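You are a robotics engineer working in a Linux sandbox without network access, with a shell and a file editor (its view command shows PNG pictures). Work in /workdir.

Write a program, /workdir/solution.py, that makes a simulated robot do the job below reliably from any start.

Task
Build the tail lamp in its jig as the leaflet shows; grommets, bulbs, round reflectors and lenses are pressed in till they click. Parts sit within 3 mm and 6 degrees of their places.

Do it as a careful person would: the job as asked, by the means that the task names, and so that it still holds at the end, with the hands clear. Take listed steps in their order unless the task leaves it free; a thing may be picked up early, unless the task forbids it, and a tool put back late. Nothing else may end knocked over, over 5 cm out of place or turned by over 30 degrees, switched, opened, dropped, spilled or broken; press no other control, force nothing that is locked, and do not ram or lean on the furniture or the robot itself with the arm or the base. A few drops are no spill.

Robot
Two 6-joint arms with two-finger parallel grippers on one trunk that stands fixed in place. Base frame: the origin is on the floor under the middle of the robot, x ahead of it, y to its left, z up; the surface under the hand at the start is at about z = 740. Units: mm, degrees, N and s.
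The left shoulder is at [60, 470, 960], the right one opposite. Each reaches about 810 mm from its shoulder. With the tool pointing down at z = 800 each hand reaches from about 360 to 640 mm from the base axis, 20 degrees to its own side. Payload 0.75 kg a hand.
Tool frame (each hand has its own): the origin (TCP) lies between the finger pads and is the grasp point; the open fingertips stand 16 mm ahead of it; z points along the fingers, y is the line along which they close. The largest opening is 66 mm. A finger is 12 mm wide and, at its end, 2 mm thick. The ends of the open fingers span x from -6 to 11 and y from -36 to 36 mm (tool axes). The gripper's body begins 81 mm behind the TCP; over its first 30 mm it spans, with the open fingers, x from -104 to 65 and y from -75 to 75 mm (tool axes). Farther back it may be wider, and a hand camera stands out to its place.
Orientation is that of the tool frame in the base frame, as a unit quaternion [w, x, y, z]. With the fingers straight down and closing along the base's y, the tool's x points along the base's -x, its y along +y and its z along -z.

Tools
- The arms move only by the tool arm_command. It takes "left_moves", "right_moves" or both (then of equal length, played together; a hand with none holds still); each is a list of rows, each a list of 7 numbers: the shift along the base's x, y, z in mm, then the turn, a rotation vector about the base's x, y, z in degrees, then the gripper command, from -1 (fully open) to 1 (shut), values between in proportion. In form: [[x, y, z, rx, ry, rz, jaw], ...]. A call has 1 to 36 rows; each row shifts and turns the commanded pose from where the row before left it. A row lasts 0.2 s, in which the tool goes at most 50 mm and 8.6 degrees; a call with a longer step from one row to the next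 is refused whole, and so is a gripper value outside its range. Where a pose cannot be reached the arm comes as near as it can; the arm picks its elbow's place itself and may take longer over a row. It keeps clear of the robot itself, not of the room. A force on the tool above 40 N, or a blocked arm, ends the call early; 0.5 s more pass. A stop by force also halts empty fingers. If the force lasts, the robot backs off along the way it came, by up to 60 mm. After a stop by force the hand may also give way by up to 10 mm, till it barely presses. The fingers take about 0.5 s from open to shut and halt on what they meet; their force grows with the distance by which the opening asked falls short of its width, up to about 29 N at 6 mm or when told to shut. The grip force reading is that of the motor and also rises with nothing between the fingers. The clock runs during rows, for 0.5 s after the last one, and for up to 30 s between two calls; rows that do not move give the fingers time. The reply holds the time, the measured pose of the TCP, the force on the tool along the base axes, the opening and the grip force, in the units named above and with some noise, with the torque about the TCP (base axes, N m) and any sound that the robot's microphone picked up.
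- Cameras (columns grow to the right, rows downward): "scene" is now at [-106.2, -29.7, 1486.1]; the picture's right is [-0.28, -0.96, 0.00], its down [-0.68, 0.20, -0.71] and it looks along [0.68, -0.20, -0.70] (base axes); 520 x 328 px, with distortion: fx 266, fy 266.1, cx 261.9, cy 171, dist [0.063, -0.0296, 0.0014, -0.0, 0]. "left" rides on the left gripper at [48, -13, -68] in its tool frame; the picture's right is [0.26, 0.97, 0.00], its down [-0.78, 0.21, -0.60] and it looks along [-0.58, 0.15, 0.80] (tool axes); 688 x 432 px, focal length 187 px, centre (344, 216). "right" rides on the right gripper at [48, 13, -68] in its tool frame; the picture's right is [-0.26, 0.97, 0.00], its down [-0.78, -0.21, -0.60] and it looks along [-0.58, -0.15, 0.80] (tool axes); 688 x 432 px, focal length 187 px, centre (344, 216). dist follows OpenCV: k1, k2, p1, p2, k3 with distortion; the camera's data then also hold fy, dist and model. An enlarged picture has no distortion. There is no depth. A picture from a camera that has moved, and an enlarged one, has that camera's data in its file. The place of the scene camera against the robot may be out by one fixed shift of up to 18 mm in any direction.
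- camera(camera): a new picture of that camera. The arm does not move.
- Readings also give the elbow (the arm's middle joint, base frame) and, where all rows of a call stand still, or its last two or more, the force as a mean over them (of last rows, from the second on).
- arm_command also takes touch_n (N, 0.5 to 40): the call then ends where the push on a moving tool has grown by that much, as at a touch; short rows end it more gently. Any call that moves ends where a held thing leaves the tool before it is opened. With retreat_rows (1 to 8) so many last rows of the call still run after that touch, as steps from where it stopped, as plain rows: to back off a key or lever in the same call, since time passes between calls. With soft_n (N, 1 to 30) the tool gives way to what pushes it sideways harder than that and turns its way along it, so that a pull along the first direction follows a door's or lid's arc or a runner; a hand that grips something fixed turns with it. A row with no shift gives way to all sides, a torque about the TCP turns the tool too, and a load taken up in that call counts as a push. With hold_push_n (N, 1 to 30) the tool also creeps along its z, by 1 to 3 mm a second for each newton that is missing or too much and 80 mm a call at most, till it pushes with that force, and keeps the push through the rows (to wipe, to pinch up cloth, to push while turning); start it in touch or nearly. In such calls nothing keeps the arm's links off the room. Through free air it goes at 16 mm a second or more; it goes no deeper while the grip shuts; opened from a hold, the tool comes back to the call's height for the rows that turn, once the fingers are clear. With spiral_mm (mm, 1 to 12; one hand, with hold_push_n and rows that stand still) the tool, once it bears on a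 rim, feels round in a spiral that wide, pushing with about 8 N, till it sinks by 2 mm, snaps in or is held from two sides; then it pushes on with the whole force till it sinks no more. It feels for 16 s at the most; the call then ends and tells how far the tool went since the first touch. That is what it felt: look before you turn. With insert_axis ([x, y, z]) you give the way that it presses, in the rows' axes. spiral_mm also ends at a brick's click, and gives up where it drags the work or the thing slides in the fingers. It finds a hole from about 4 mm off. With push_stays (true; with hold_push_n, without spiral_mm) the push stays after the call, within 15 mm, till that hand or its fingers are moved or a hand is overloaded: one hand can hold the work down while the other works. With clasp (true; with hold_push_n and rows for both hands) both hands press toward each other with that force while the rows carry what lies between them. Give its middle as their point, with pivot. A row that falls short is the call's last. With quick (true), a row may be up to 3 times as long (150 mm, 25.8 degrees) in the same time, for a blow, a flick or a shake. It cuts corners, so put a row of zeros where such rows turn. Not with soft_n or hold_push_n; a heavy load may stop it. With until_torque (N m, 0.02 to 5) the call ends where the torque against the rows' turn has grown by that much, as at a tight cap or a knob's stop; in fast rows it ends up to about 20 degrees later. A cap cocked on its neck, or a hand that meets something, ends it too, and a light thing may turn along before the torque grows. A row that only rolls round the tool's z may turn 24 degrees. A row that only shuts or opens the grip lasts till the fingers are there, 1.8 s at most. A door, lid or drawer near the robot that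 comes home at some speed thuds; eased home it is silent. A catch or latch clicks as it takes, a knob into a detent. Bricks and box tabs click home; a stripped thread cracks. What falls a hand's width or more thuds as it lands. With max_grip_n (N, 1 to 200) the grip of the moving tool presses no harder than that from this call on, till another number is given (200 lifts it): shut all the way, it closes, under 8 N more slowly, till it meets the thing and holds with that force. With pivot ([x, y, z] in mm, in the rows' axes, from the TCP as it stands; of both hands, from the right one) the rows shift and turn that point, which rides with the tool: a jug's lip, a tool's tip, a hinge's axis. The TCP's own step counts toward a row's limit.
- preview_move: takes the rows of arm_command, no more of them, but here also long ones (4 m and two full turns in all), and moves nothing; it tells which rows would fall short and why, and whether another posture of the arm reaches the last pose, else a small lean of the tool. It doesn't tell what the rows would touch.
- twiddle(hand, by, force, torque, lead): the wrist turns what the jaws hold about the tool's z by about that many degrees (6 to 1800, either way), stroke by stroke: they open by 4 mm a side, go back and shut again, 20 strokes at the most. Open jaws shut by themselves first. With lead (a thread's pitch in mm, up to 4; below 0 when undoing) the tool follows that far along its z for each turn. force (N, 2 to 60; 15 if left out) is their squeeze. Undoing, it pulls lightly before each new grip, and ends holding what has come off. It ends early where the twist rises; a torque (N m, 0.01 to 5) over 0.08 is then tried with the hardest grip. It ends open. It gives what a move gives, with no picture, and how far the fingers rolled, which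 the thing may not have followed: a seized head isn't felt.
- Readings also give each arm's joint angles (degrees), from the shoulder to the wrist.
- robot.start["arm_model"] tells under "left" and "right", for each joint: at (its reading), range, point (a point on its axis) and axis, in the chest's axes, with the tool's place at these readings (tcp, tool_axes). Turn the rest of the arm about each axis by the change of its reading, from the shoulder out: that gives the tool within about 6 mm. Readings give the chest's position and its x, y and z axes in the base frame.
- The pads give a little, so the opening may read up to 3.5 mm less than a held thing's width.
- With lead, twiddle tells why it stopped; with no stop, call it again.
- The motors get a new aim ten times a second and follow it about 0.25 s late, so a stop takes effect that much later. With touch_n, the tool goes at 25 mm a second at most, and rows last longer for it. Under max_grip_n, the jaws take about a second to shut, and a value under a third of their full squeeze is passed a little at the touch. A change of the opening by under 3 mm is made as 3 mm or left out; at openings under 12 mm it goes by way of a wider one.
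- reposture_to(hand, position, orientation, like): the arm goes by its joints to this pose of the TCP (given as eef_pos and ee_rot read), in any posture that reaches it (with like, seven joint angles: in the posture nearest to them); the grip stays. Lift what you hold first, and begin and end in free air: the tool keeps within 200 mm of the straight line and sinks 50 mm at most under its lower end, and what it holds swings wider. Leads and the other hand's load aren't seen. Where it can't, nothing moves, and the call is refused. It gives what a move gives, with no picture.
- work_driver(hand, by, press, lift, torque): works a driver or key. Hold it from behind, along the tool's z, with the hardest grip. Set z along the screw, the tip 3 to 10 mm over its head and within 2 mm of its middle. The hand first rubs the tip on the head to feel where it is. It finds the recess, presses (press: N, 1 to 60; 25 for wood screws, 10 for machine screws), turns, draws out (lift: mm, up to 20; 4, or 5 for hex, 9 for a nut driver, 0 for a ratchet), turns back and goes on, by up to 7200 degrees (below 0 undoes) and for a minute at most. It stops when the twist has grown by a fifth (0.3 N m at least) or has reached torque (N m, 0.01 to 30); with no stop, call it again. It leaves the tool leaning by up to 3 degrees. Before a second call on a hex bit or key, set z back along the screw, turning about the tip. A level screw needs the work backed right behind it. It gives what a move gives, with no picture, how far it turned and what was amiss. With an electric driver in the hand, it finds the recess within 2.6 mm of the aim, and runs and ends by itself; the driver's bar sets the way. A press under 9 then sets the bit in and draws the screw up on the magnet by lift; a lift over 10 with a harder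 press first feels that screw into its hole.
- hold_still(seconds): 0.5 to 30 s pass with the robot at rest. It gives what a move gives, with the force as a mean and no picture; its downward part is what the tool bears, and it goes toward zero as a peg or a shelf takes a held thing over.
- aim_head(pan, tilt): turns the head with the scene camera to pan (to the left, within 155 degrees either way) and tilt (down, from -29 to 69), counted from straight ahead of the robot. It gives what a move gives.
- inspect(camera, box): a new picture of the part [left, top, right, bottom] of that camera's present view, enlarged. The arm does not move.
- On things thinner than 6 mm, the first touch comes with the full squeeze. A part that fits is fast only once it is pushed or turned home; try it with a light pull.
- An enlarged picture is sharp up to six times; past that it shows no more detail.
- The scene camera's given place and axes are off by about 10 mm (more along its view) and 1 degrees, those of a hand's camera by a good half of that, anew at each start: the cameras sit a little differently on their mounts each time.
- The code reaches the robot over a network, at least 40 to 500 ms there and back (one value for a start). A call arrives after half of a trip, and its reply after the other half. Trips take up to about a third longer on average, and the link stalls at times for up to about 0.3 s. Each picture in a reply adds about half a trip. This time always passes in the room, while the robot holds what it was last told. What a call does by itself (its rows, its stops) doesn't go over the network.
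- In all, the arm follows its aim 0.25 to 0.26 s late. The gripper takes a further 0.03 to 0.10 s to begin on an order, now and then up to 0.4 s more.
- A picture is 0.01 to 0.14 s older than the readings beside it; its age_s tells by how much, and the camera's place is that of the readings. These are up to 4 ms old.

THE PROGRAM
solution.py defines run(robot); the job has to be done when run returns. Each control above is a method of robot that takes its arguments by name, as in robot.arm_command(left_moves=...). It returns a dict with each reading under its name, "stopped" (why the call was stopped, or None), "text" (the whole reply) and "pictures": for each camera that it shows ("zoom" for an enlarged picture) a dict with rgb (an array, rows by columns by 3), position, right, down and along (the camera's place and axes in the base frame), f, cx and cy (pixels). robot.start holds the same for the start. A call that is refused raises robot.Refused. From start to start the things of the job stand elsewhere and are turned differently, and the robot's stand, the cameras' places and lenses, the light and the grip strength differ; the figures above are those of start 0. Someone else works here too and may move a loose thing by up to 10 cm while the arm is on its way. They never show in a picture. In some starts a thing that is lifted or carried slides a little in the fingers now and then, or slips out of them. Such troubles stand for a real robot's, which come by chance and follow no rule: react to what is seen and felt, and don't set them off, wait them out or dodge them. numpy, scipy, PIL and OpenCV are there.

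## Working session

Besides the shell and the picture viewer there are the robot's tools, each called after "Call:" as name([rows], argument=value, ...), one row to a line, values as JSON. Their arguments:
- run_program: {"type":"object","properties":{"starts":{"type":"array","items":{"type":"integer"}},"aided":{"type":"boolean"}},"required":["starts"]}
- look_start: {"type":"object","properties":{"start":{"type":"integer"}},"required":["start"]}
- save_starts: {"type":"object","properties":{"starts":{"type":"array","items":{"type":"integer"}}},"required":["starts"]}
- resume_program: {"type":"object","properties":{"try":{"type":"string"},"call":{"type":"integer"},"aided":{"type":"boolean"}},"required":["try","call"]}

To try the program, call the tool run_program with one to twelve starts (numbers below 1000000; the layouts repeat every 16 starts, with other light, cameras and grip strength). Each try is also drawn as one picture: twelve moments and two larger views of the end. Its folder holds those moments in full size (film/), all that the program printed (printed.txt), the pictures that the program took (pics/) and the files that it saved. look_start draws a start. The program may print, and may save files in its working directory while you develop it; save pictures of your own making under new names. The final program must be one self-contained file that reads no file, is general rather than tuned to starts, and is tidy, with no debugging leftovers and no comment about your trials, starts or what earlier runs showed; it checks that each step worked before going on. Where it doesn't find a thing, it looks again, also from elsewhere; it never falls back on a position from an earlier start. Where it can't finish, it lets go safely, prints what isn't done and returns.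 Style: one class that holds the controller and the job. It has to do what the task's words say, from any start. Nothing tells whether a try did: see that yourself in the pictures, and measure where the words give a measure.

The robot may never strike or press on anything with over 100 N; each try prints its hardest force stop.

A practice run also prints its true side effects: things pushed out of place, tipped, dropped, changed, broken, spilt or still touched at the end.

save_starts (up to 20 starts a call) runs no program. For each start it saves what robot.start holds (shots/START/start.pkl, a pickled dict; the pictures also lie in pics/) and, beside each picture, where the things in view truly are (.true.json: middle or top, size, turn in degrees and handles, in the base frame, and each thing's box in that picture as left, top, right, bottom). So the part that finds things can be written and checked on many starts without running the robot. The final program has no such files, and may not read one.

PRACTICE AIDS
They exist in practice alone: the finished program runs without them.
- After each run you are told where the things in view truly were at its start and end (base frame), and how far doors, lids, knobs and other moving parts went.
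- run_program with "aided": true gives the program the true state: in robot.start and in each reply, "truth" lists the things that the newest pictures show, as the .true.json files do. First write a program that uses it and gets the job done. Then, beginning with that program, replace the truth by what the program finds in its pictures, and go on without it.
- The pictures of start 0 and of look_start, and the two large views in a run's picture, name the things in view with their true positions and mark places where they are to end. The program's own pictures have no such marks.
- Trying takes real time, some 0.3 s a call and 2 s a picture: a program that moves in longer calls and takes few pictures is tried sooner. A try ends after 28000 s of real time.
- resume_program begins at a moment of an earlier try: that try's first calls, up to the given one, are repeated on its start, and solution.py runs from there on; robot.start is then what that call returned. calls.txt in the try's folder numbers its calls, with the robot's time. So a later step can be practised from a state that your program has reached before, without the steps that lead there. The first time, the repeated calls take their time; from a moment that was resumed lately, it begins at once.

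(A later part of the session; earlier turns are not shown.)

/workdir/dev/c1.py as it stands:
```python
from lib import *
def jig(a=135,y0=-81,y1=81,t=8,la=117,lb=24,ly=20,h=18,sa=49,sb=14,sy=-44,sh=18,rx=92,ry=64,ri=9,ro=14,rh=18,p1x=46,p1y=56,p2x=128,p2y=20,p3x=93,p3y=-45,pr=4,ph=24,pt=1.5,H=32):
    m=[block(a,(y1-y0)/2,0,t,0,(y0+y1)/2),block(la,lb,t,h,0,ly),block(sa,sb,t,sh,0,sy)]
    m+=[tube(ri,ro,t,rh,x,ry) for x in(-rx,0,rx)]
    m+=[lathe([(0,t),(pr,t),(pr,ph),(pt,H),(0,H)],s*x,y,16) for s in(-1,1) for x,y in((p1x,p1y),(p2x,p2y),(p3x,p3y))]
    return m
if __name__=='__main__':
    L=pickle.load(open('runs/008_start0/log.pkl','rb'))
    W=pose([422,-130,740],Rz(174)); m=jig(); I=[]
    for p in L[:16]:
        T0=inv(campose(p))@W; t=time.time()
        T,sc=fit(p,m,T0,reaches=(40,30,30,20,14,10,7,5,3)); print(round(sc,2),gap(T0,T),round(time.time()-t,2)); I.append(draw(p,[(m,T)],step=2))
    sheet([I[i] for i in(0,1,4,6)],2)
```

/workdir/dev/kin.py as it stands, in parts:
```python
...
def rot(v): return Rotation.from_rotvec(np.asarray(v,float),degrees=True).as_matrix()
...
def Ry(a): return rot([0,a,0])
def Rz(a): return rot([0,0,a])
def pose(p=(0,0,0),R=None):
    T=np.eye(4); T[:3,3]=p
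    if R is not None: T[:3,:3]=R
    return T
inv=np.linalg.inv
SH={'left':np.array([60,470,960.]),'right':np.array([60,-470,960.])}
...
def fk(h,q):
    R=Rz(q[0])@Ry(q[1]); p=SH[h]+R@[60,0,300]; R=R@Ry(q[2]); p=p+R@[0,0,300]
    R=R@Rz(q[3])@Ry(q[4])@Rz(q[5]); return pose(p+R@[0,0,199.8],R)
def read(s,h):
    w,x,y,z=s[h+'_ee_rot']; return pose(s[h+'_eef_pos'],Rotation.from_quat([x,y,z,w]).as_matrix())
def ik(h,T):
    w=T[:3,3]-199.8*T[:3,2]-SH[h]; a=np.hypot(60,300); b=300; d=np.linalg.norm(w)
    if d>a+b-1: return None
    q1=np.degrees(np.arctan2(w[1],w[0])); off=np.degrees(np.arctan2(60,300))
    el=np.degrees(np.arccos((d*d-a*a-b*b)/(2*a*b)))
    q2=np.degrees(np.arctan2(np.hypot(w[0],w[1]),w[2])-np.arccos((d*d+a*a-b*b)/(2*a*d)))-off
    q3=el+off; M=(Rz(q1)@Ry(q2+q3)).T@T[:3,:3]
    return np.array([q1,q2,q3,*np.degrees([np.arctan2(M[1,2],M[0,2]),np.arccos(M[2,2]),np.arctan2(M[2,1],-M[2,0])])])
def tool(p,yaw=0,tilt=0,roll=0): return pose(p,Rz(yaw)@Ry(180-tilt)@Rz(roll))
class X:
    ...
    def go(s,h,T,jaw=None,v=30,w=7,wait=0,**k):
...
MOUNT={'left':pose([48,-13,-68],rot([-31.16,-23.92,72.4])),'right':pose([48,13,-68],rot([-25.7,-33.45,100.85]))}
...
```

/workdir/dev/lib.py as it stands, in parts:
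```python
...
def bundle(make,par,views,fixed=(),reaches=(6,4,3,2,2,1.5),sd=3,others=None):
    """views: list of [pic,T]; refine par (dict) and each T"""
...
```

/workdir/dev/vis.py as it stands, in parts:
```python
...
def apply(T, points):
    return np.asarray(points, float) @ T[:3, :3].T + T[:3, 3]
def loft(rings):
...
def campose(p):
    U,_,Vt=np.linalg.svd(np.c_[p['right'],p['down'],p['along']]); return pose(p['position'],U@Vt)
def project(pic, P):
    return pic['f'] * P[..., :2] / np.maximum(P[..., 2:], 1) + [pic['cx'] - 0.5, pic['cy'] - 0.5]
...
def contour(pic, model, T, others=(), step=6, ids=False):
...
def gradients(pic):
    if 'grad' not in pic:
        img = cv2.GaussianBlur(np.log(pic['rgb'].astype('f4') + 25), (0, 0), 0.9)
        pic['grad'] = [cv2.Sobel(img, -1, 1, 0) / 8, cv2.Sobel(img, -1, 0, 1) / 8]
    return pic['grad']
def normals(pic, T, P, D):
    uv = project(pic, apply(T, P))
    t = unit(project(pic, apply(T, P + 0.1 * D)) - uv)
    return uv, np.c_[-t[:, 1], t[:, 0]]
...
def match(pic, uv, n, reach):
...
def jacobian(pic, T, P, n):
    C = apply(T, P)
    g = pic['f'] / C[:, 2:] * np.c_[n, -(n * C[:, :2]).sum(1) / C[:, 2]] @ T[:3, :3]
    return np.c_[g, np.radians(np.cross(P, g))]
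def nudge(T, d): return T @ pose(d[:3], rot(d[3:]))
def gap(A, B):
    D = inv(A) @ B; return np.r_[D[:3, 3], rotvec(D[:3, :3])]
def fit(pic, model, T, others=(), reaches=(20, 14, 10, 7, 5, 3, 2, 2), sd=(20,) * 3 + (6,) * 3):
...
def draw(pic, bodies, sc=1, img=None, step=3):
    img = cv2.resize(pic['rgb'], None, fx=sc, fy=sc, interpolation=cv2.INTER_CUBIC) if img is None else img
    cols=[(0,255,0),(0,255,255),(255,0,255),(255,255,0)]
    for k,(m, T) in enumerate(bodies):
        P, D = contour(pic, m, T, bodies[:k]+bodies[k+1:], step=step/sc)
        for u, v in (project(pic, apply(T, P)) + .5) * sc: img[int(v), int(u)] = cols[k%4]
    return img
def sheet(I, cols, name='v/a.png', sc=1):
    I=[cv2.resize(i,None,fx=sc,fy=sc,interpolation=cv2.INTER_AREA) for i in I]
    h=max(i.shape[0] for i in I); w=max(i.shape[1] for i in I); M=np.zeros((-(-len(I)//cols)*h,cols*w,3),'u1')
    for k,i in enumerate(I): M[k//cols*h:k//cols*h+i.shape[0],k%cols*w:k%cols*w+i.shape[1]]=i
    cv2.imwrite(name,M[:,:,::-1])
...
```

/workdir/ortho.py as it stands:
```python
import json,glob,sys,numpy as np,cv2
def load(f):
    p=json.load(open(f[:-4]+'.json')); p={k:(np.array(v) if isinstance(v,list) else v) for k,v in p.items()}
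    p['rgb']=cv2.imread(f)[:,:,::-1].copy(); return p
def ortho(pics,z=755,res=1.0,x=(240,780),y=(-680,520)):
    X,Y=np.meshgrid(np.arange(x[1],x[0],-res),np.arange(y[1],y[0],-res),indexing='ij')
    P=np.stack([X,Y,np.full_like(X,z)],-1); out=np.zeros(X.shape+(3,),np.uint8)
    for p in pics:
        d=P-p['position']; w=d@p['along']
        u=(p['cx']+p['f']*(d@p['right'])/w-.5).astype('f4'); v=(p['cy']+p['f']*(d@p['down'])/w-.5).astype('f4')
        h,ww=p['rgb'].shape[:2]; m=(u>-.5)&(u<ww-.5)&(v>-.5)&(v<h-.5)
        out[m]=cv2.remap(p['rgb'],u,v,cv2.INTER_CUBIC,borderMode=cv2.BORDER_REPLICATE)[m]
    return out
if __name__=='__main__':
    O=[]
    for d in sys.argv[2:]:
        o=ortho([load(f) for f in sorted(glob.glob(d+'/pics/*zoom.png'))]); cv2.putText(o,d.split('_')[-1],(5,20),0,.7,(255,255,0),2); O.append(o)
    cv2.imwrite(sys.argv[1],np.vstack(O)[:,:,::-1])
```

View /workdir/v/a.png

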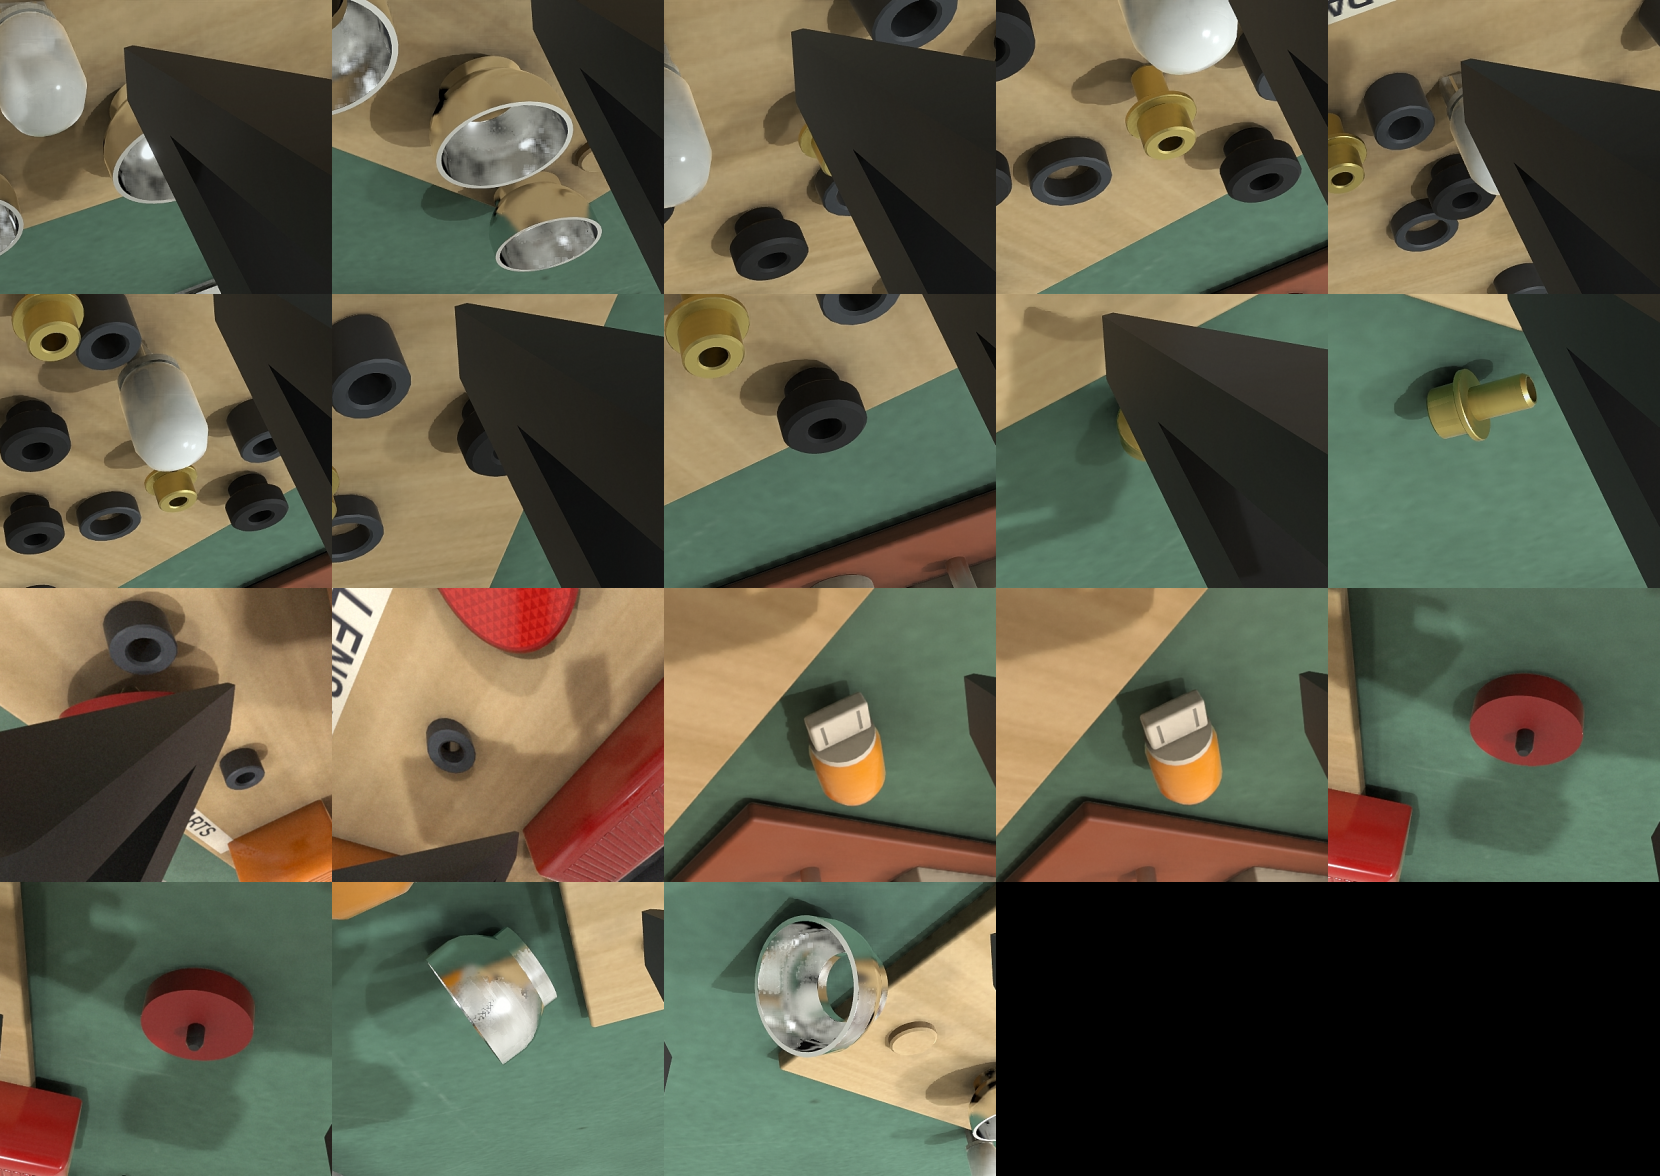

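```bash
cd /workdir; python3 - <<'EOF'
import sys; sys.path.insert(0,'dev')
from lib import *
L=sum([pickle.load(open(f'runs/009_start{i}/log.pkl','rb')) for i in (0,)],[])
g=lambda a:(255*(a/255)**.55).astype('u1')
S=[g(p['rgb']) for p in L if p['tag']=='housing']; A=[p['rgb'] for p in L if p['tag']=='amber']
sheet([S[0],S[2],S[3],A[3]],2)
EOF
```

```text
(no output)
```

View /workdir/v/a.png

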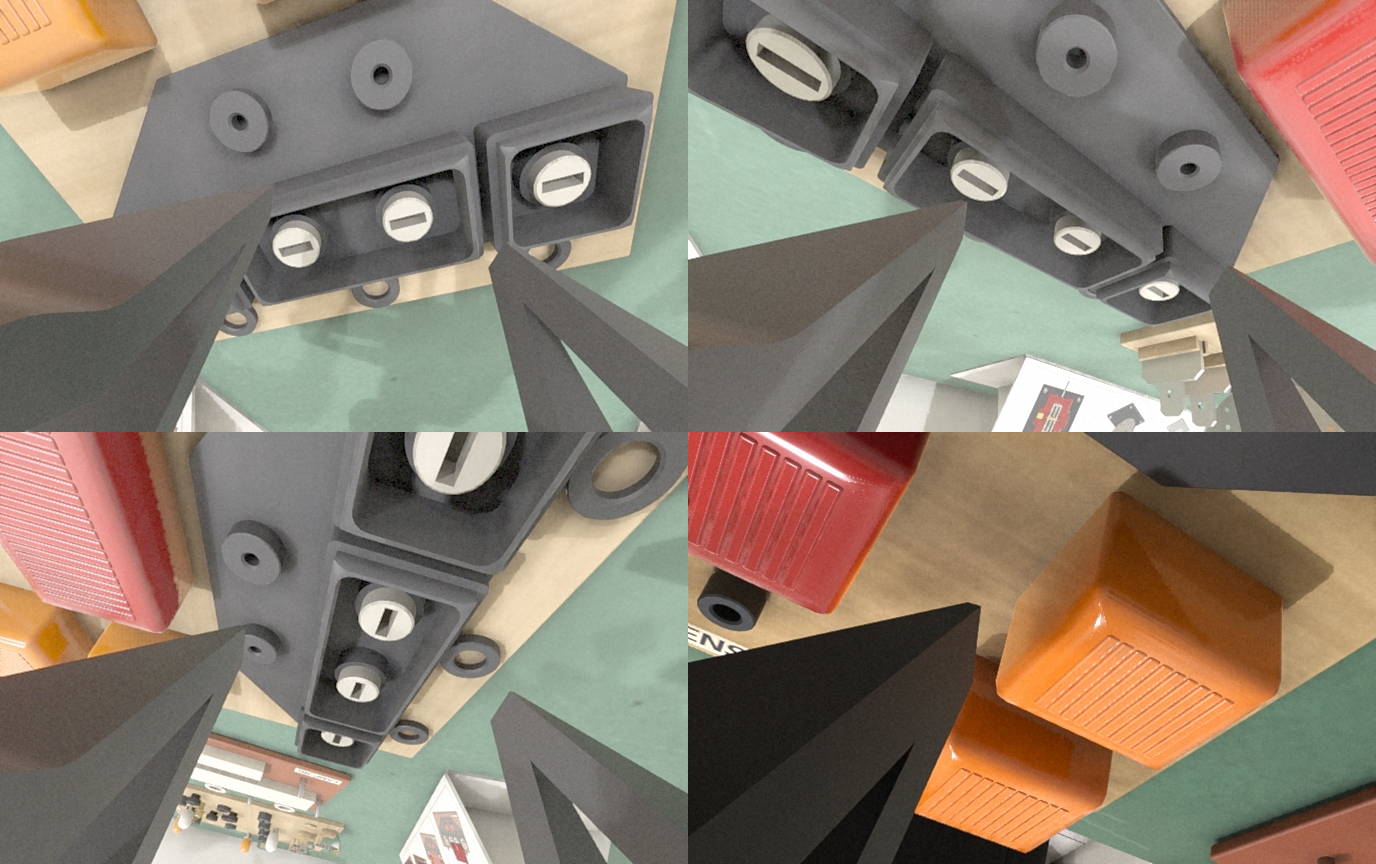

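```bash
cd /workdir; cat > dev/c3.py <<'EOF'
from lib import *
import inspect
def fingers(w,x0=-4,x1=8,yi=0,yo=2,X0=-26,X1=24,XO0=-26,XO1=24,Yi=0,Yo=19,zt=16,k=1):
    m=[]
    for s in(1,-1):
        A=np.array([(x1,yo,zt),(x0,yo,zt),(x0,yi,zt),(x1,yi,zt)],float); B=np.array([(XO1,Yo,-30),(XO0,Yo,-30),(X0,Yi,-30),(X1,Yi,-30)],float)
        R=(np.array([B,A,A*0+A.mean(0)])+[0,k*w/2,0])*[1,s,1]
        m.append(loft(R[:,::s]))
    return m
if __name__=='__main__':
    L=pickle.load(open('runs/008_start0/log.pkl','rb')); I=[]
    for p in L[16:]:
        if p['tag']=='fingz' and p['state']['right_opening'] in(66,33) or p is L[16]:
            m=fingers(p['state']['right_opening']); I.append(draw(dict(p,rgb=(255*(p['rgb']/255)**.5).astype('u1')),[(m,inv(MOUNT['right']))]))
    p=pickle.load(open('shots/3/start.pkl','rb'))['pictures']['right']; I.append(draw(p,[(fingers(66),inv(MOUNT['right']))]))
    sheet(I,2,sc=.9)
EOF
python3 dev/c3.py
```

```text
(no output)
```

View /workdir/v/a.png

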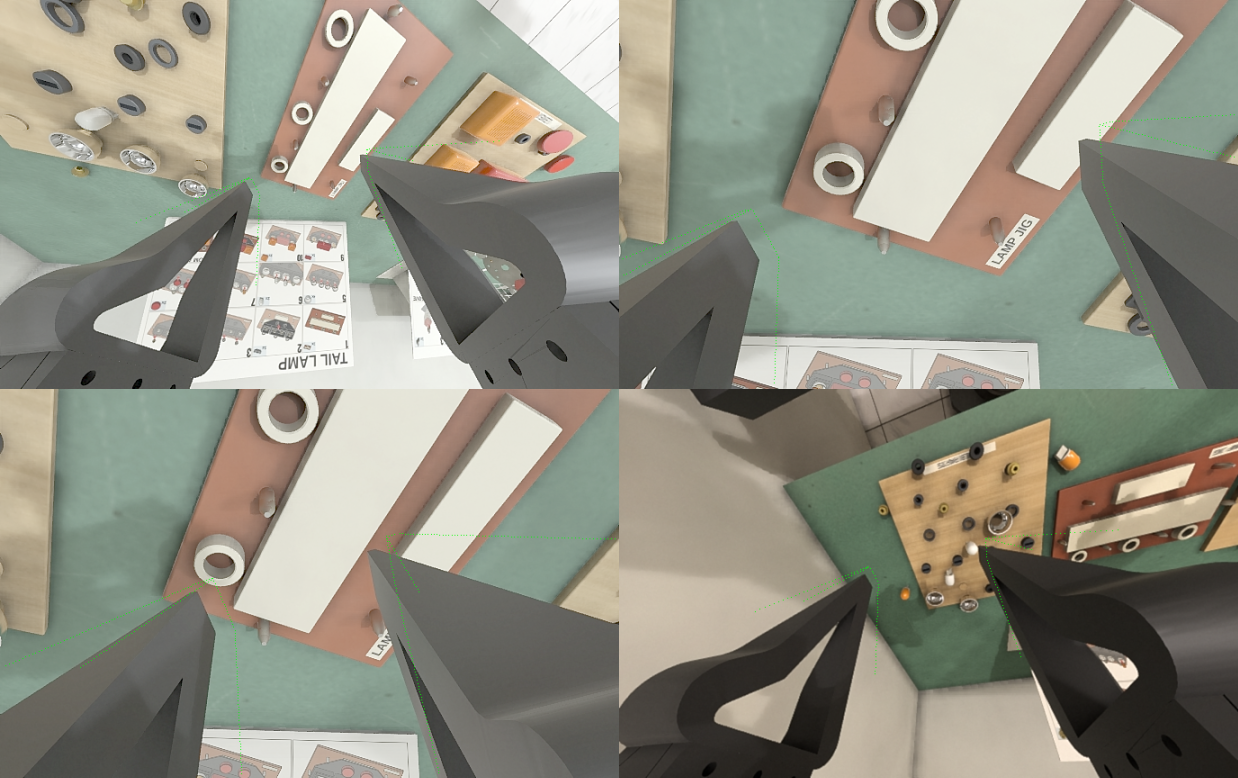

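```bash
cd /workdir; cat >> dev/lib.py <<'EOF'
def gbundle(scene,par,nviews,prior,reaches=(6,4,3,2,2,1.5),show=None,dep=None):
    """scene(par,i)->(pic,model,T,others); all free keys are in prior {key:sd}; dep(i)->keys that view i depends on"""
    keys=list(prior); p0=dict(par); ends=lambda m: np.concatenate([s['ends'] for s in m])
    for reach in reaches:
        rows=[];offs=[];goods=[]
        for i in range(nviews):
            pic,m,T,oth=scene(par,i); P,D,e,t=contour(pic,m,T,oth,step=4,ids=True)
            if len(P)<3: continue
            uv,n=normals(pic,T,P,D); off,good=match(pic,uv,n,reach); A=np.zeros((len(P),len(keys)))
            for j,k in enumerate(keys):
                if dep and not dep(i,k): continue
                _,m2,T2,_=scene({**par,k:par[k]+.01},i); E=ends(m2)[e]; P2=E[:,0]+t[:,None]*(E[:,1]-E[:,0])
                A[:,j]=((project(pic,apply(T2,P2))-uv)*n).sum(1)/.01
            rows.append(A);offs.append(off);goods.append(good)
        A=np.vstack(rows);off=np.concatenate(offs);good=np.concatenate(goods); d=np.zeros(len(keys))
        info=np.array([1/prior[k]**2 for k in keys]); back=np.array([p0[k]-par[k] for k in keys])
        for sc in reach*np.array([1,.6,.4,.3]):
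            w=good/(1+((off-A@d)/sc)**2)**2/sc**2/4
            H=A.T*w@A+np.diag(info); d=np.linalg.solve(H,A.T@(w*off)+info*back)
        for j,k in enumerate(keys): par[k]+=d[j]
    S=np.sqrt(np.diag(inv(H))); r=off-A@d
    print(' '.join('%s=%.2f(%.2f)'%(k,par[k],S[i]) for i,k in enumerate(keys) if not show or k in show),'| inl %.2f med %.2f'%(np.mean(good*(abs(r)<1)),np.median(abs(r[good>.5]))))
import inspect
def defaults(f): return {k:float(v.default) for k,v in inspect.signature(f).parameters.items() if v.default is not v.empty}
EOF
cat > dev/c4.py <<'EOF'
from c3 import *
shape=defaults(fingers); shape.update(x0=-1,x1=9.5,X1=15.5,XO1=15.5,X0=-23.5,XO0=-23.5,yo=1.5,Yo=17)
L=pickle.load(open('runs/008_start0/log.pkl','rb'))
V=[(p,'right',p['state']['right_opening'],'r0') for p in L[16:24]]
for i in range(16):
    s=pickle.load(open(f'shots/{i}/start.pkl','rb'))
    for h in SH: V.append((s['pictures'][h],h,66,h[0]+str(i)))
par=dict(shape); prior={k:3 for k in shape}; prior['k']=.03; prior.pop('zt'); prior.pop('XO0')
def init(p,h,w):
    best=None; rs=np.random.RandomState(0)
    for k in range(10):
        T,sc=fit(p,fingers(w,**shape),nudge(inv(MOUNT[h]),np.r_[rs.randn(3)*3,0,0,0]),reaches=(10,7,5,3,2),sd=(4,4,4,.5,.5,.5))
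        if best is None or sc>best[1]: best=T,sc
    return best
V2=[]
for p,h,w,n in V:
    if n+'_0' not in par:
        T,sc=init(p,h,w); g=gap(MOUNT[h],inv(T))
        for j in range(6): par[f'{n}_{j}']=g[j]; prior[f'{n}_{j}']=3.5 if j<3 else .4
def scene(par,i):
    p,h,w,n=V[i]; return p,fingers(w,**{k:par[k] for k in shape}),inv(nudge(MOUNT[h],np.array([par[f'{n}_{j}'] for j in range(6)]))),()
dep=lambda i,k: k in shape or k.startswith(V[i][3]+'_')
gbundle(scene,par,len(V),prior,reaches=(8,6,4,3,2,1.5),show=shape,dep=dep)
for h in SH:
    G=np.array([gap(np.eye(4),nudge(MOUNT[h],np.array([par[f'{h[0]}{i}_{j}'] for j in range(6)]))@inv(MOUNT[h])) for i in range(16)]); print(h,np.median(G,0),G.std(0))
print([round(par[f'r0_{j}'],2) for j in range(6)])
sheet([draw(dict(scene(par,i)[0],rgb=(255*(V[i][0]['rgb']/255)**.7).astype('u1')),[scene(par,i)[1:3]],step=1.5) for i in (1,5)],2)
EOF
python3 dev/c4.py
```

```text
x0=-1.52(0.68) x1=6.78(0.62) yi=0.18(0.13) yo=0.17(0.14) X0=-20.89(0.80) X1=17.22(0.61) XO1=15.66(0.62) Yi=0.32(0.08) Yo=21.23(0.43) k=0.99(0.01) | inl 0.33 med 0.24
left [-0.88 -0.24  1.36  0.06 -0.03 -0.03] [2.53 3.29 3.85 0.15 0.13 0.17]
right [-3.04  0.11  0.27 -0.08 -0.09  0.08] [3.   2.75 2.52 0.12 0.22 0.25]
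[np.float64(0.47), np.float64(2.01), np.float64(3.16), np.float64(0.59), np.float64(-0.5), np.float64(0.64)]
```

View /workdir/v/a.png

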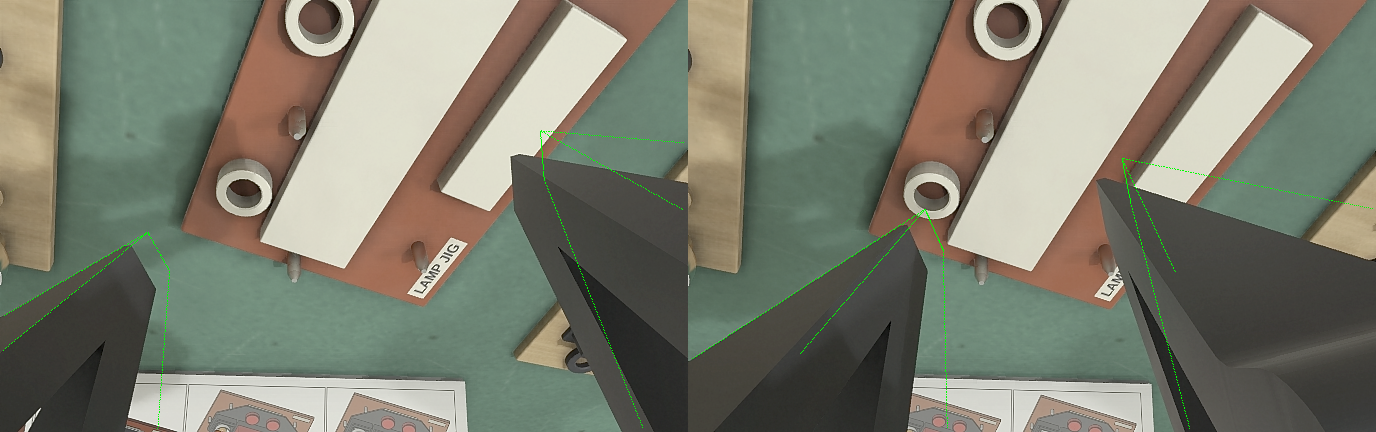

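```bash
cd /workdir; cat >> dev/vis.py <<'EOF'
def edge_distances(pic):
    if 'dist' not in pic:
        gx, gy = gradients(pic)
        xx, yy, xy = (gx * gx).sum(2), (gy * gy).sum(2), (gx * gy).sum(2)
        angle = 0.5 * np.arctan2(2 * xy, xx - yy)
        size = np.sqrt(xx + yy) * 10000
        edges = cv2.Canny((size * np.cos(angle)).astype('i2'), (size * np.sin(angle)).astype('i2'), 300, 600, L2gradient=True) > 0
        pic['dist'] = np.array([cv2.distanceTransform((~(edges & (np.abs(np.cos(angle - k * np.pi / 12)) > 0.96))).astype('u1'), cv2.DIST_L2, 3) for k in range(12)]).clip(0, 999)
    return pic['dist']
def search(pic, model, T, others, spread, count=6000):
    P, D = contour(pic, model, T, others, 3)
    if len(P) < 8:
        return [T]
    pick = np.linspace(0, len(P) - 1, min(len(P), 110)).astype(int)
    P = P[pick]
    uv, n = normals(pic, T, P, D[pick])
    dist = edge_distances(pic)
    _, h, w = dist.shape
    layer = np.round(np.arctan2(n[:, 1], n[:, 0]) * 12 / np.pi).astype(int) % 12 * h * w
    Ju, Jv = ((jacobian(pic, T, P, n * 0 + axis) @ spread).astype('f4') for axis in ([1, 0], [0, 1]))
    metric = (Ju.T @ Ju + Jv.T @ Jv) / len(P)
    rng = np.random.default_rng(0)
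    Z = rng.standard_normal((count, 6))
    first = max(np.sqrt(np.trace(metric)) / 5, 2.5)
    for blur, keep in zip(np.geomspace(first, 1.5, 5), (40, 20, 12, 8, 3)):
        u, v = uv[:, 0] + .5 + Z @ Ju.T, uv[:, 1] + .5 + Z @ Jv.T
        d = dist.ravel()[layer + v.clip(0, h - 1).astype(int) * w + u.clip(0, w - 1).astype(int)]
        score = (1 / (1 + (d / blur) ** 2)).mean(1) - 0.004 * (Z ** 2).sum(1)
        Z = Z[np.argsort(-score)[:1000]]
        best = []
        while len(Z) and len(best) < keep:
            best.append(Z[0])
            Z = Z[((Z - Z[0]) @ metric * (Z - Z[0])).sum(1) > (1.5 * blur) ** 2]
        jitter = np.linalg.cholesky(inv(metric / (0.6 * blur) ** 2 + 4 * np.eye(6)))
        Z = np.vstack([best, np.repeat(best, 2400 // len(best), 0) + rng.standard_normal((2400 // len(best) * len(best), 6)) @ jitter.T])
    return [nudge(T, spread @ z) for z in best]
def locate(pic, model, T, others=(), sd=(10,10,10,3,3,3)):
    return max((fit(pic, model, S, others, (5,4,3,2,1.5), sd) for S in search(pic, model, T, others, np.diag(sd))), key=lambda r: r[1])
EOF
python3 - <<'EOF'
s=open('dev/c4.py').read()
a=s.index('    best=None'); b=s.index('V2=[]')
s=s[:a]+"    return locate(p,fingers(w,**shape),inv(MOUNT[h]),sd=(4,4,4,.4,.4,.4))\n"+s[b:]
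s=s.replace("x0=-1,x1=9.5,X1=15.5,XO1=15.5,X0=-23.5,XO0=-23.5,yo=1.5,Yo=17","x0=0,x1=9,X1=17,XO1=17,X0=-21,XO0=-21,yo=1.5,Yo=18")
open('dev/c4.py','w').write(s)
EOF
python3 dev/c4.py
```

```text
x0=-1.38(0.64) x1=8.30(0.61) yi=-0.08(0.02) yo=1.57(0.06) X0=-18.54(0.64) X1=16.40(0.60) XO1=16.57(0.60) Yi=4.44(0.04) Yo=22.01(0.15) k=0.97(0.01) | inl 0.74 med 0.13
left [ 0.17 -2.46 -0.86 -0.1   0.95  0.02] [3.47 3.7  5.24 0.25 0.32 0.33]
right [-1.11  1.87  1.81  0.01  0.91  0.07] [3.39 4.13 4.31 0.23 0.29 0.31]
[np.float64(2.53), np.float64(-1.38), np.float64(1.76), np.float64(1.05), np.float64(0.37), np.float64(-0.43)]
```

View /workdir/v/a.png

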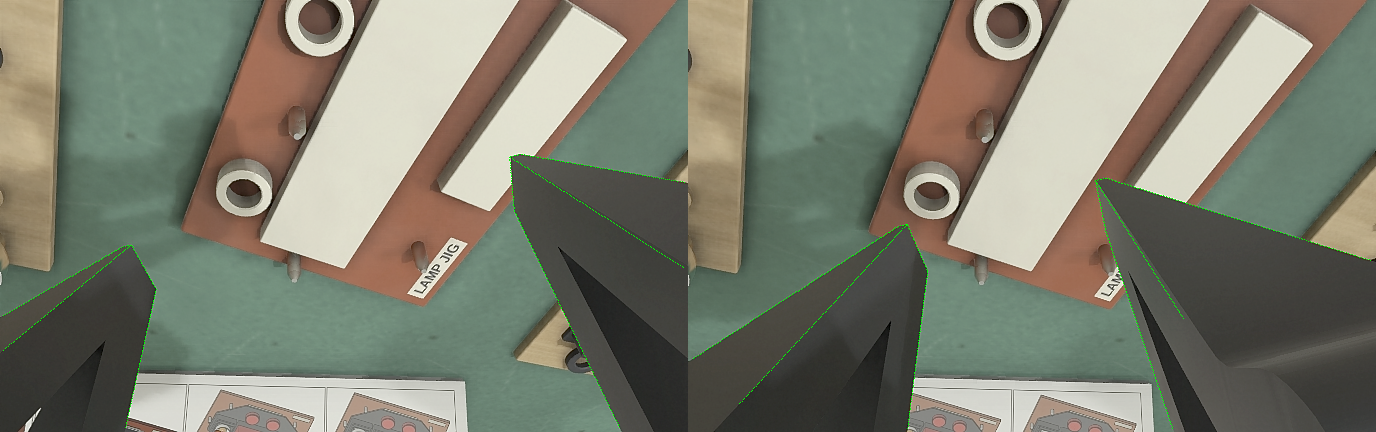

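```bash
cd /workdir; python3 - <<'EOF'
s=open('dev/c3.py').read()
s=s.replace("x0=-4,x1=8,yi=0,yo=2,X0=-26,X1=24,XO0=-26,XO1=24,Yi=0,Yo=19,zt=16,k=1","x0=-1.4,x1=8.3,yi=0,yo=1.6,X0=-18.5,X1=16.4,XO0=-18.5,XO1=16.5,Yi=4.4,Yo=22,zt=16,k=1,z0=16").replace("(x0,yo,zt),(x0,yi,zt)","(x0,yo,z0),(x0,yi,z0)").replace("(XO0,Yo","(X0,Yo").replace("(XO1,Yo","(X1,Yo")
open('dev/c3.py','w').write(s)
s=open('dev/c4.py').read()
s=s.replace("shape.update(x0=0,x1=9,X1=17,XO1=17,X0=-21,XO0=-21,yo=1.5,Yo=18)","").replace("prior['k']=.03","prior.pop('k'); prior.pop('XO1')")
s+="\npickle.dump(par,open('dev/mounts.pkl','wb'))\n"
open('dev/c4.py','w').write(s)
EOF
python3 dev/c4.py
cat > dev/c5.py <<'EOF'
from c1 import *
from c3 import fingers
from scipy.optimize import least_squares
mp=pickle.load(open('dev/mounts.pkl','rb')); shape={k:mp[k] for k in defaults(fingers)}
mount=lambda h,i: nudge(MOUNT[h],np.array([mp[f'{h[0]}{i}_{j}'] for j in range(6)]))
if __name__=='__main__':
    par=dict(a=138.,y0=-96,y1=66,t=8,la=118,lb=26,ly=0,h=20,sa=50,sb=16,sy=-64,sh=20,rx=92,ry=44,ri=9,ro=14,rh=20,p1x=46,p1y=34.5,p2x=128.5,p2y=0,p3x=94,p3y=-63.7,pr=4,ph=25,pt=1.5,H=32)
    L=pickle.load(open('runs/008_start0/log.pkl','rb'))[:16]; M=mount('right',0); F=[(fingers(66,**shape),inv(M))]
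    W=pose([422,-130,740],Rz(174))@pose([0,15,0]); m=jig(**par); V=[]
    for p in L:
        T,sc=locate(p,m,inv(campose(p))@W,F,(10,10,10,3,3,3)); T,sc=locate(p,m,T,F,(3,3,3,1,1,1)); V.append([p,T,F]); print('%.2f'%sc,end=' ')
    bundle(jig,par,V,fixed=('rx','ly','h'),reaches=(4,3,2,2,1.5,1.5,1.5))
    pickle.dump([(v[0]['state'],v[0]['cmd'],v[1]) for v in V],open('dev/jigviews.pkl','wb'))
EOF
python3 dev/c5.py
cat > dev/c6.py <<'EOF'
from c5 import *
V=pickle.load(open('dev/jigviews.pkl','rb')); M=mount('right',0); W=pose([422,-130,740],Rz(174))@pose([0,15,0])
def levers(q):
    a=np.radians(q); T=fk('right',np.r_[0,q[1:]]); ax=(Ry(q[1]+q[2])@Rz(q[3])); z=T[:3,2]
    tw=np.cross(z,[0,0,-1]); e=np.sin(a[1]+a[2])+.25*tw[1]; s=1.5*np.sin(a[1]+.197)+e
    return np.array([0,s,e,tw@ax[:,2],tw@ax[:,1],0])
for name,mask in (('offs',[1]*6+[0]*12),('offs+sag',[1]*12+[0]*6),('offs+sag+back',[1]*18)):
    def res(x):
        r=[]; y=x[:18]*mask
        for s,c,T in V:
            q=ik('right',read(s,'right')); b=np.tanh((ik('right',c['right'])-q)/.1)
            P=pose(x[27:30])@fk('right',q+y[:6]+y[6:12]*levers(q)+y[12:18]*b)
            r.append(gap(P,nudge(W,np.r_[x[18:20],0,0,0,x[20]])@inv(T)@inv(pose(x[21:24],rot(x[24:27]))@M))*[1,1,1,3,3,3])
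        return np.r_[np.ravel(r),x[:18]*.03,x[18:21]*.5,x[21:24]*.3,x[24:27]*.5,x[27:]*.02]
    o=least_squares(res,np.zeros(30)); r=o.fun[:96].reshape(-1,6)/[1,1,1,3,3,3]
    print(name,r.std(0)); print(o.x.reshape(-1,6))
EOF
python3 dev/c6.py
```

```text
x0=-1.57(0.58) x1=8.38(0.58) yi=-0.06(0.03) yo=1.71(0.07) X0=-18.90(0.58) X1=16.68(0.57) Yi=4.55(0.05) Yo=22.10(0.13) z0=15.94(0.17) | inl 0.88 med 0.15
left [-1.59 -0.23  4.23 -0.06  1.01  0.01] [5.05 3.65 5.97 0.27 0.29 0.31]
right [-2.47  0.82 -0.61 -0.17  0.87 -0.05] [4.25 3.68 3.74 0.29 0.34 0.38]
[np.float64(2.06), np.float64(-0.89), np.float64(-1.52), np.float64(1.08), np.float64(0.72), np.float64(-0.47)]
0.93 0.84 0.82 0.87 0.83 0.85 0.88 0.80 0.80 0.87 0.88 0.85 0.85 0.85 0.83 0.89 a=136.72(0.06) y0=-95.16(0.08) y1=65.31(0.04) t=8.63(0.06) la=117.83(0.06) lb=25.91(0.02) sa=49.83(0.04) sb=15.85(0.02) sy=-64.03(0.05) sh=20.19(0.07) ry=44.01(0.03) ri=8.94(0.02) ro=14.02(0.01) rh=19.78(0.06) p1x=45.97(0.04) p1y=34.51(0.04) p2x=128.31(0.09) p2y=1.06(0.06) p3x=93.74(0.07) p3y=-63.51(0.08) pr=4.04(0.02) ph=24.23(0.20) pt=1.45(0.04) H=30.49(0.10) | inl 0.90 med 0.13
offs [0.17 0.22 0.31 0.11 0.1  0.06]
[[-0.85 -0.12  0.28  1.32  0.95  3.98]
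 [ 0.   -0.   -0.    0.   -0.    0.  ]
 [-0.   -0.   -0.    0.    0.   -0.  ]
 [ 0.    0.   -0.    0.29  0.29  0.55]
 [ 0.39 -1.05  0.01  1.99  1.26 -2.  ]]
offs+sag [0.16 0.22 0.31 0.11 0.09 0.06]
[[-0.83 -0.55  0.55  1.31  1.    4.01]
 [-0.    0.14 -0.21 -0.29 -0.02  0.  ]
 [ 0.    0.   -0.    0.    0.   -0.  ]
 [ 0.    0.   -0.    0.32  0.28  0.2 ]
 [ 0.39 -1.    0.01  2.38  1.42 -3.36]]
offs+sag+back [0.17 0.21 0.3  0.11 0.08 0.06]
[[-0.81 -0.57  0.63  1.3   1.01  4.04]
 [-0.    0.15 -0.3  -0.15 -0.03  0.  ]
 [-0.   -0.01 -0.01  0.02  0.04  0.03]
 [ 0.    0.   -0.01  0.13  0.32  0.17]
 [ 0.38 -1.05  0.01  2.5   1.34 -3.31]]
```

```bash
cd /workdir
sed -i 's/keys=list(prior); p0=dict(par);/keys=list(prior); p0={**par,**(mean or {})};/; s/show=None,dep=None):/show=None,dep=None,mean=None):/' dev/lib.py
sed -i "s/show=shape,dep=dep)/show=shape,dep=dep,mean={k:0 for k in par if '_' in k})/" dev/c4.py
(python3 dev/c4.py > v/c4.txt 2>&1 &)
cat > dev/e3.py <<'EOF'
def run(robot):
    x=X(robot); h='right'; np.set_printoptions(precision=2,suppress=True,linewidth=170)
    x.go('left',tool([300,450,1020]))
    T0=tool([440,-130,850],40,15); x.go(h,T0); D=[]
    def rec(tag): D.append((tag,x.cmd[h].copy(),{k:v for k,v in x.s.items() if k not in('truth','pictures','text')}))
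    rec('arrive')
    for k in range(6): x.s=robot.hold_still(seconds=.5*(1+k)); rec('hold')
    for k in range(4): x.go(h,T0); rec('zero')
    q0=ik(h,T0); E=inv(fk(h,q0))@T0
    for a in list(np.arange(.2,1.7,.2))+list(np.arange(1.4,-1.7,-.2))+list(np.arange(-1.2,.1,.4)):
        x.go(h,fk(h,q0+a)@E); rec('step')
    rs=np.random.RandomState(0)
    for k in range(24):
        T=tool(np.array([440,-200,880])+rs.uniform(-1,1,3)*[70,70,40],rs.uniform(0,70),rs.uniform(0,30)); x.go(h,T); rec('big')
        x.go(h,T); rec('big0')
    pickle.dump(D,open('D.pkl','wb'))
EOF
cat dev/kin.py dev/e3.py > solution.py
```

```text
(no output)
```

Call:
run_program(starts=[0], aided=true)

```text
start 0: the program ran to its end; ended at 112 s after 88 calls; force stops 0; side effects: none; picture: runs/010_start0/film.png
truly, at the start (base frame, mm): lamp jig middle [422.0, -130.0, 756.0], turned 174.0 degrees; lamp housing middle [520.0, 169.0, 764.0], turned -89.0 degrees; reflector bowl middle [589.0, -327.0, 762.0], turned 82.0 degrees; reflector bowl middle [555.0, -394.0, 762.0], turned -90.0 degrees; reflector bowl middle [555.0, -466.0, 762.0], turned -90.0 degrees; reflector bowl middle [487.0, -624.0, 753.0], turned -118.0 degrees; steel collar middle [372.0, -364.0, 761.0], turned 92.0 degrees; steel collar middle [344.0, -451.0, 761.0], turned 167.0 degrees; steel collar middle [627.0, -503.0, 749.0], turned 110.0 degrees; amber bulb middle [316.0, -500.0, 770.0], turned -118.0 degrees; white bulb middle [501.0, -425.0, 770.0], turned -114.0 degrees; white bulb middle [345.0, -408.0, 770.0], turned 80.0 degrees; amber bulb middle [447.0, -558.0, 770.0], turned -76.0 degrees; amber lens middle [412.0, 87.0, 767.0], turned -89.0 degrees; red lens middle [410.0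, 217.0, 767.0], turned -89.0 degrees; amber lens middle [327.0, 86.0, 767.0], turned -89.0 degrees
truly, at the end (base frame, mm): lamp jig middle [422.0, -130.0, 756.0], turned 174.0 degrees; lamp housing middle [520.0, 169.0, 764.0], turned -89.0 degrees; reflector bowl middle [589.0, -327.0, 762.0], turned 82.0 degrees; reflector bowl middle [555.0, -394.0, 762.0], turned -90.0 degrees; reflector bowl middle [555.0, -466.0, 762.0], turned -90.0 degrees; reflector bowl middle [487.0, -624.0, 753.0], turned -118.0 degrees; steel collar middle [372.0, -364.0, 761.0], turned 92.0 degrees; steel collar middle [344.0, -451.0, 761.0], turned 167.0 degrees; amber bulb middle [316.0, -500.0, 770.0], turned -118.0 degrees; white bulb middle [501.0, -425.0, 770.0], turned -114.0 degrees; white bulb middle [345.0, -408.0, 770.0], turned 80.0 degrees; amber bulb middle [447.0, -558.0, 770.0], turned -76.0 degrees; amber lens middle [412.0, 87.0, 767.0], turned -89.0 degrees; red lens middle [410.0, 217.0, 767.0], turned -89.0 degrees; amber lens middle [327.0, 86.0, 767.0], turned -89.0 degrees; round reflector middle [337.0, 327.0, 749.0], turned -64.0 degrees
```

```bash
cd /workdir; cat v/c4.txt; python3 - <<'EOF'
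import sys; sys.path.insert(0,'dev')
from lib import *
D=pickle.load(open('runs/010_start0/D.pkl','rb')); h='right'; q0=ik(h,D[0][1]); qp=q0
for t,c,s in D[:54]:
    q=ik(h,read(s,h)); qc=ik(h,c)
    if t=='step': print(t,round((qc-q0)[0],1),q-q0)
    else: print(t,s['clock'],np.array(s[h+'_eef_pos'])-c[:3,3],q-qc,(qc-qp).round() if t=='big' else '')
    qp=qc
EOF
```

```text
x0=-1.03(0.58) x1=8.93(0.58) yi=-0.07(0.03) yo=1.66(0.07) X0=-17.39(0.58) X1=18.04(0.57) Yi=4.51(0.05) Yo=21.94(0.13) z0=15.57(0.19) | inl 0.87 med 0.17
left [-0.74 -0.23  3.8  -0.03  0.08 -0.  ] [4.98 3.7  5.46 0.18 0.18 0.23]
right [-1.66  1.09 -0.74 -0.15 -0.07  0.08] [4.12 3.67 3.33 0.2  0.25 0.33]
[np.float64(1.55), np.float64(-2.71), np.float64(-2.14), np.float64(0.19), np.float64(0.91), np.float64(-0.31)]
arrive 7.3 [-3.7 -7.1 -3.6] [-0.39 -0.58  1.69  0.24 -0.48  0.27] 
hold 8.5 [-2.6 -6.  -4.1] [-0.38 -0.28  1.28  0.26 -0.37  0.11] 
hold 10.2 [-2.4 -5.8 -4. ] [-0.36 -0.29  1.3   0.19 -0.48  0.17] 
hold 12.4 [-2.3 -5.5 -3.9] [-0.34 -0.26  1.22  0.19 -0.44  0.19] 
hold 15.2 [-2.3 -5.4 -3.6] [-0.31 -0.33  1.29  0.12 -0.55  0.27] 
hold 18.4 [-2.1 -5.  -3.5] [-0.29 -0.27  1.17  0.11 -0.48  0.29] 
hold 22.1 [-1.9 -4.8 -3.6] [-0.29 -0.21  1.09  0.11 -0.46  0.29] 
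zero 23.0 [-1.9 -4.7 -3.7] [-0.28 -0.19  1.08  0.1  -0.46  0.31] 
zero 23.9 [-1.9 -4.6 -3.7] [-0.33 -0.21  1.11  0.3  -0.54 -0.01] 
zero 24.8 [-1.8 -4.6 -3.7] [-0.34 -0.19  1.09  0.3  -0.53 -0.02] 
zero 25.7 [-1.8 -4.5 -3.7] [-0.28 -0.16  1.03  0.13 -0.45  0.14] 
step 0.2 [-0.09 -0.07  1.06 -0.07 -0.26  0.24]
step 0.4 [-0.    0.14  1.08  0.16 -0.08  0.08]
step 0.6 [ 0.23  0.25  1.11  0.22 -0.01  0.17]
step 0.8 [0.4  0.55 1.08 0.69 0.17 0.55]
step 1.0 [0.78 0.78 1.44 0.81 0.27 0.79]
step 1.2 [0.88 0.94 1.71 0.97 0.52 1.05]
step 1.4 [0.95 1.06 2.07 1.39 0.52 1.  ]
step 1.6 [1.27 1.26 2.11 1.33 0.89 1.35]
step 1.4 [1.31 1.25 2.25 1.36 0.87 1.52]
step 1.2 [1.26 1.25 2.27 1.46 0.7  1.37]
step 1.0 [1.14 1.29 1.94 0.89 0.82 1.4 ]
step 0.8 [0.94 1.26 1.91 0.76 0.19 0.98]
step 0.6 [0.79 1.29 1.82 0.55 0.19 1.21]
step 0.4 [0.44 1.23 1.53 0.77 0.02 0.22]
step 0.2 [ 0.37  1.23  1.33  0.34 -0.36  0.01]
step -0.0 [ 0.24  1.05  1.24 -0.18 -0.44  0.32]
step -0.2 [-0.17  0.98  0.89 -0.05 -0.89 -0.06]
step -0.4 [-0.16  0.91  0.73 -0.58 -0.75  0.02]
step -0.6 [-0.61  0.67  0.36 -0.32 -0.92 -0.64]
step -0.8 [-0.67  0.57  0.11 -0.74 -1.07 -0.48]
step -1.0 [-1.    0.34  0.03 -0.56 -1.5  -1.42]
step -1.2 [-1.01  0.1  -0.08 -1.   -1.64 -1.21]
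step -1.4 [-1.26  0.05 -0.51 -1.12 -1.6  -1.38]
step -1.6 [-1.5  -0.26 -0.57 -1.51 -1.84 -1.41]
step -1.2 [-1.47 -0.24 -0.68 -1.15 -1.62 -1.37]
step -0.8 [-1.26 -0.27 -0.55 -0.64 -1.25 -1.43]
step -0.4 [-0.88 -0.28 -0.18 -0.32 -0.89 -0.84]
step -0.0 [-0.38 -0.31  0.53 -0.24 -0.77 -0.5 ]
big 52.6 [ -0.83  -0.43 -11.72] [ 0.15  1.22  0.35 -0.4  -0.8   0.73] [-4. -6.  1.  1.  7. -3.]
big0 53.5 [ -1.53  -0.83 -11.42] [ 0.16  1.06  0.55 -0.4  -0.85  0.74] 
big 55.2 [ -4.43  -2.66 -15.34] [-0.16  1.36  0.81  0.44 -0.13  0.05] [ -8.  -2.  -2.   8.   8. -40.]
big0 56.1 [ -4.43  -2.36 -14.84] [-0.19  1.36  0.72  0.58 -0.01 -0.18] 
big 57.2 [-2.84 -3.65 -3.54] [-0.51 -0.24  1.14  0.88 -0.33 -0.96] [  2.  11. -14.  -7.  10.   8.]
big0 58.1 [-2.14 -3.55 -3.34] [-0.49 -0.13  0.9   0.76 -0.21 -0.9 ] 
big 59.8 [ 1.    1.07 -4.11] [-0.16  1.1  -0.62  0.55  0.57 -0.5 ] [ -7. -33.  50.  21. -36. -13.]
big0 60.7 [-0.1   0.77 -4.41] [-0.24  0.97 -0.34  0.98  0.49 -0.67] 
big 62.7 [-1.61 -3.88 -5.32] [-0.43 -0.13  1.28  0.54 -0.67 -0.48] [  9.  41. -63. -21.  40.  25.]
big0 63.6 [-0.61 -3.68 -5.72] [-0.48  0.2   0.75  0.56 -0.36 -0.52] 
big 65.1 [-0.39  0.93 -8.97] [ 0.01  1.32 -0.28  0.33  0.11 -0.92] [ -6. -25.  35.   1. -19.  11.]
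big0 66.0 [-0.99  0.33 -9.37] [-0.07  1.2  -0.01  0.48 -0.06 -0.97] 
big 67.7 [-2.04 -3.99 -3.59] [-0.14 -0.35  1.35 -0.17 -0.86 -0.52] [ 14.  11. -11.  -2.  11.  11.]
big0 68.6 [-1.94 -3.89 -3.39] [-0.2  -0.31  1.23 -0.   -0.72 -0.54] 
big 70.3 [ -1.17  -0.59 -10.45] [-0.07  1.36 -0.21  0.21  0.26  0.04] [-11.  -6.   9.  16. -19. -46.]
```

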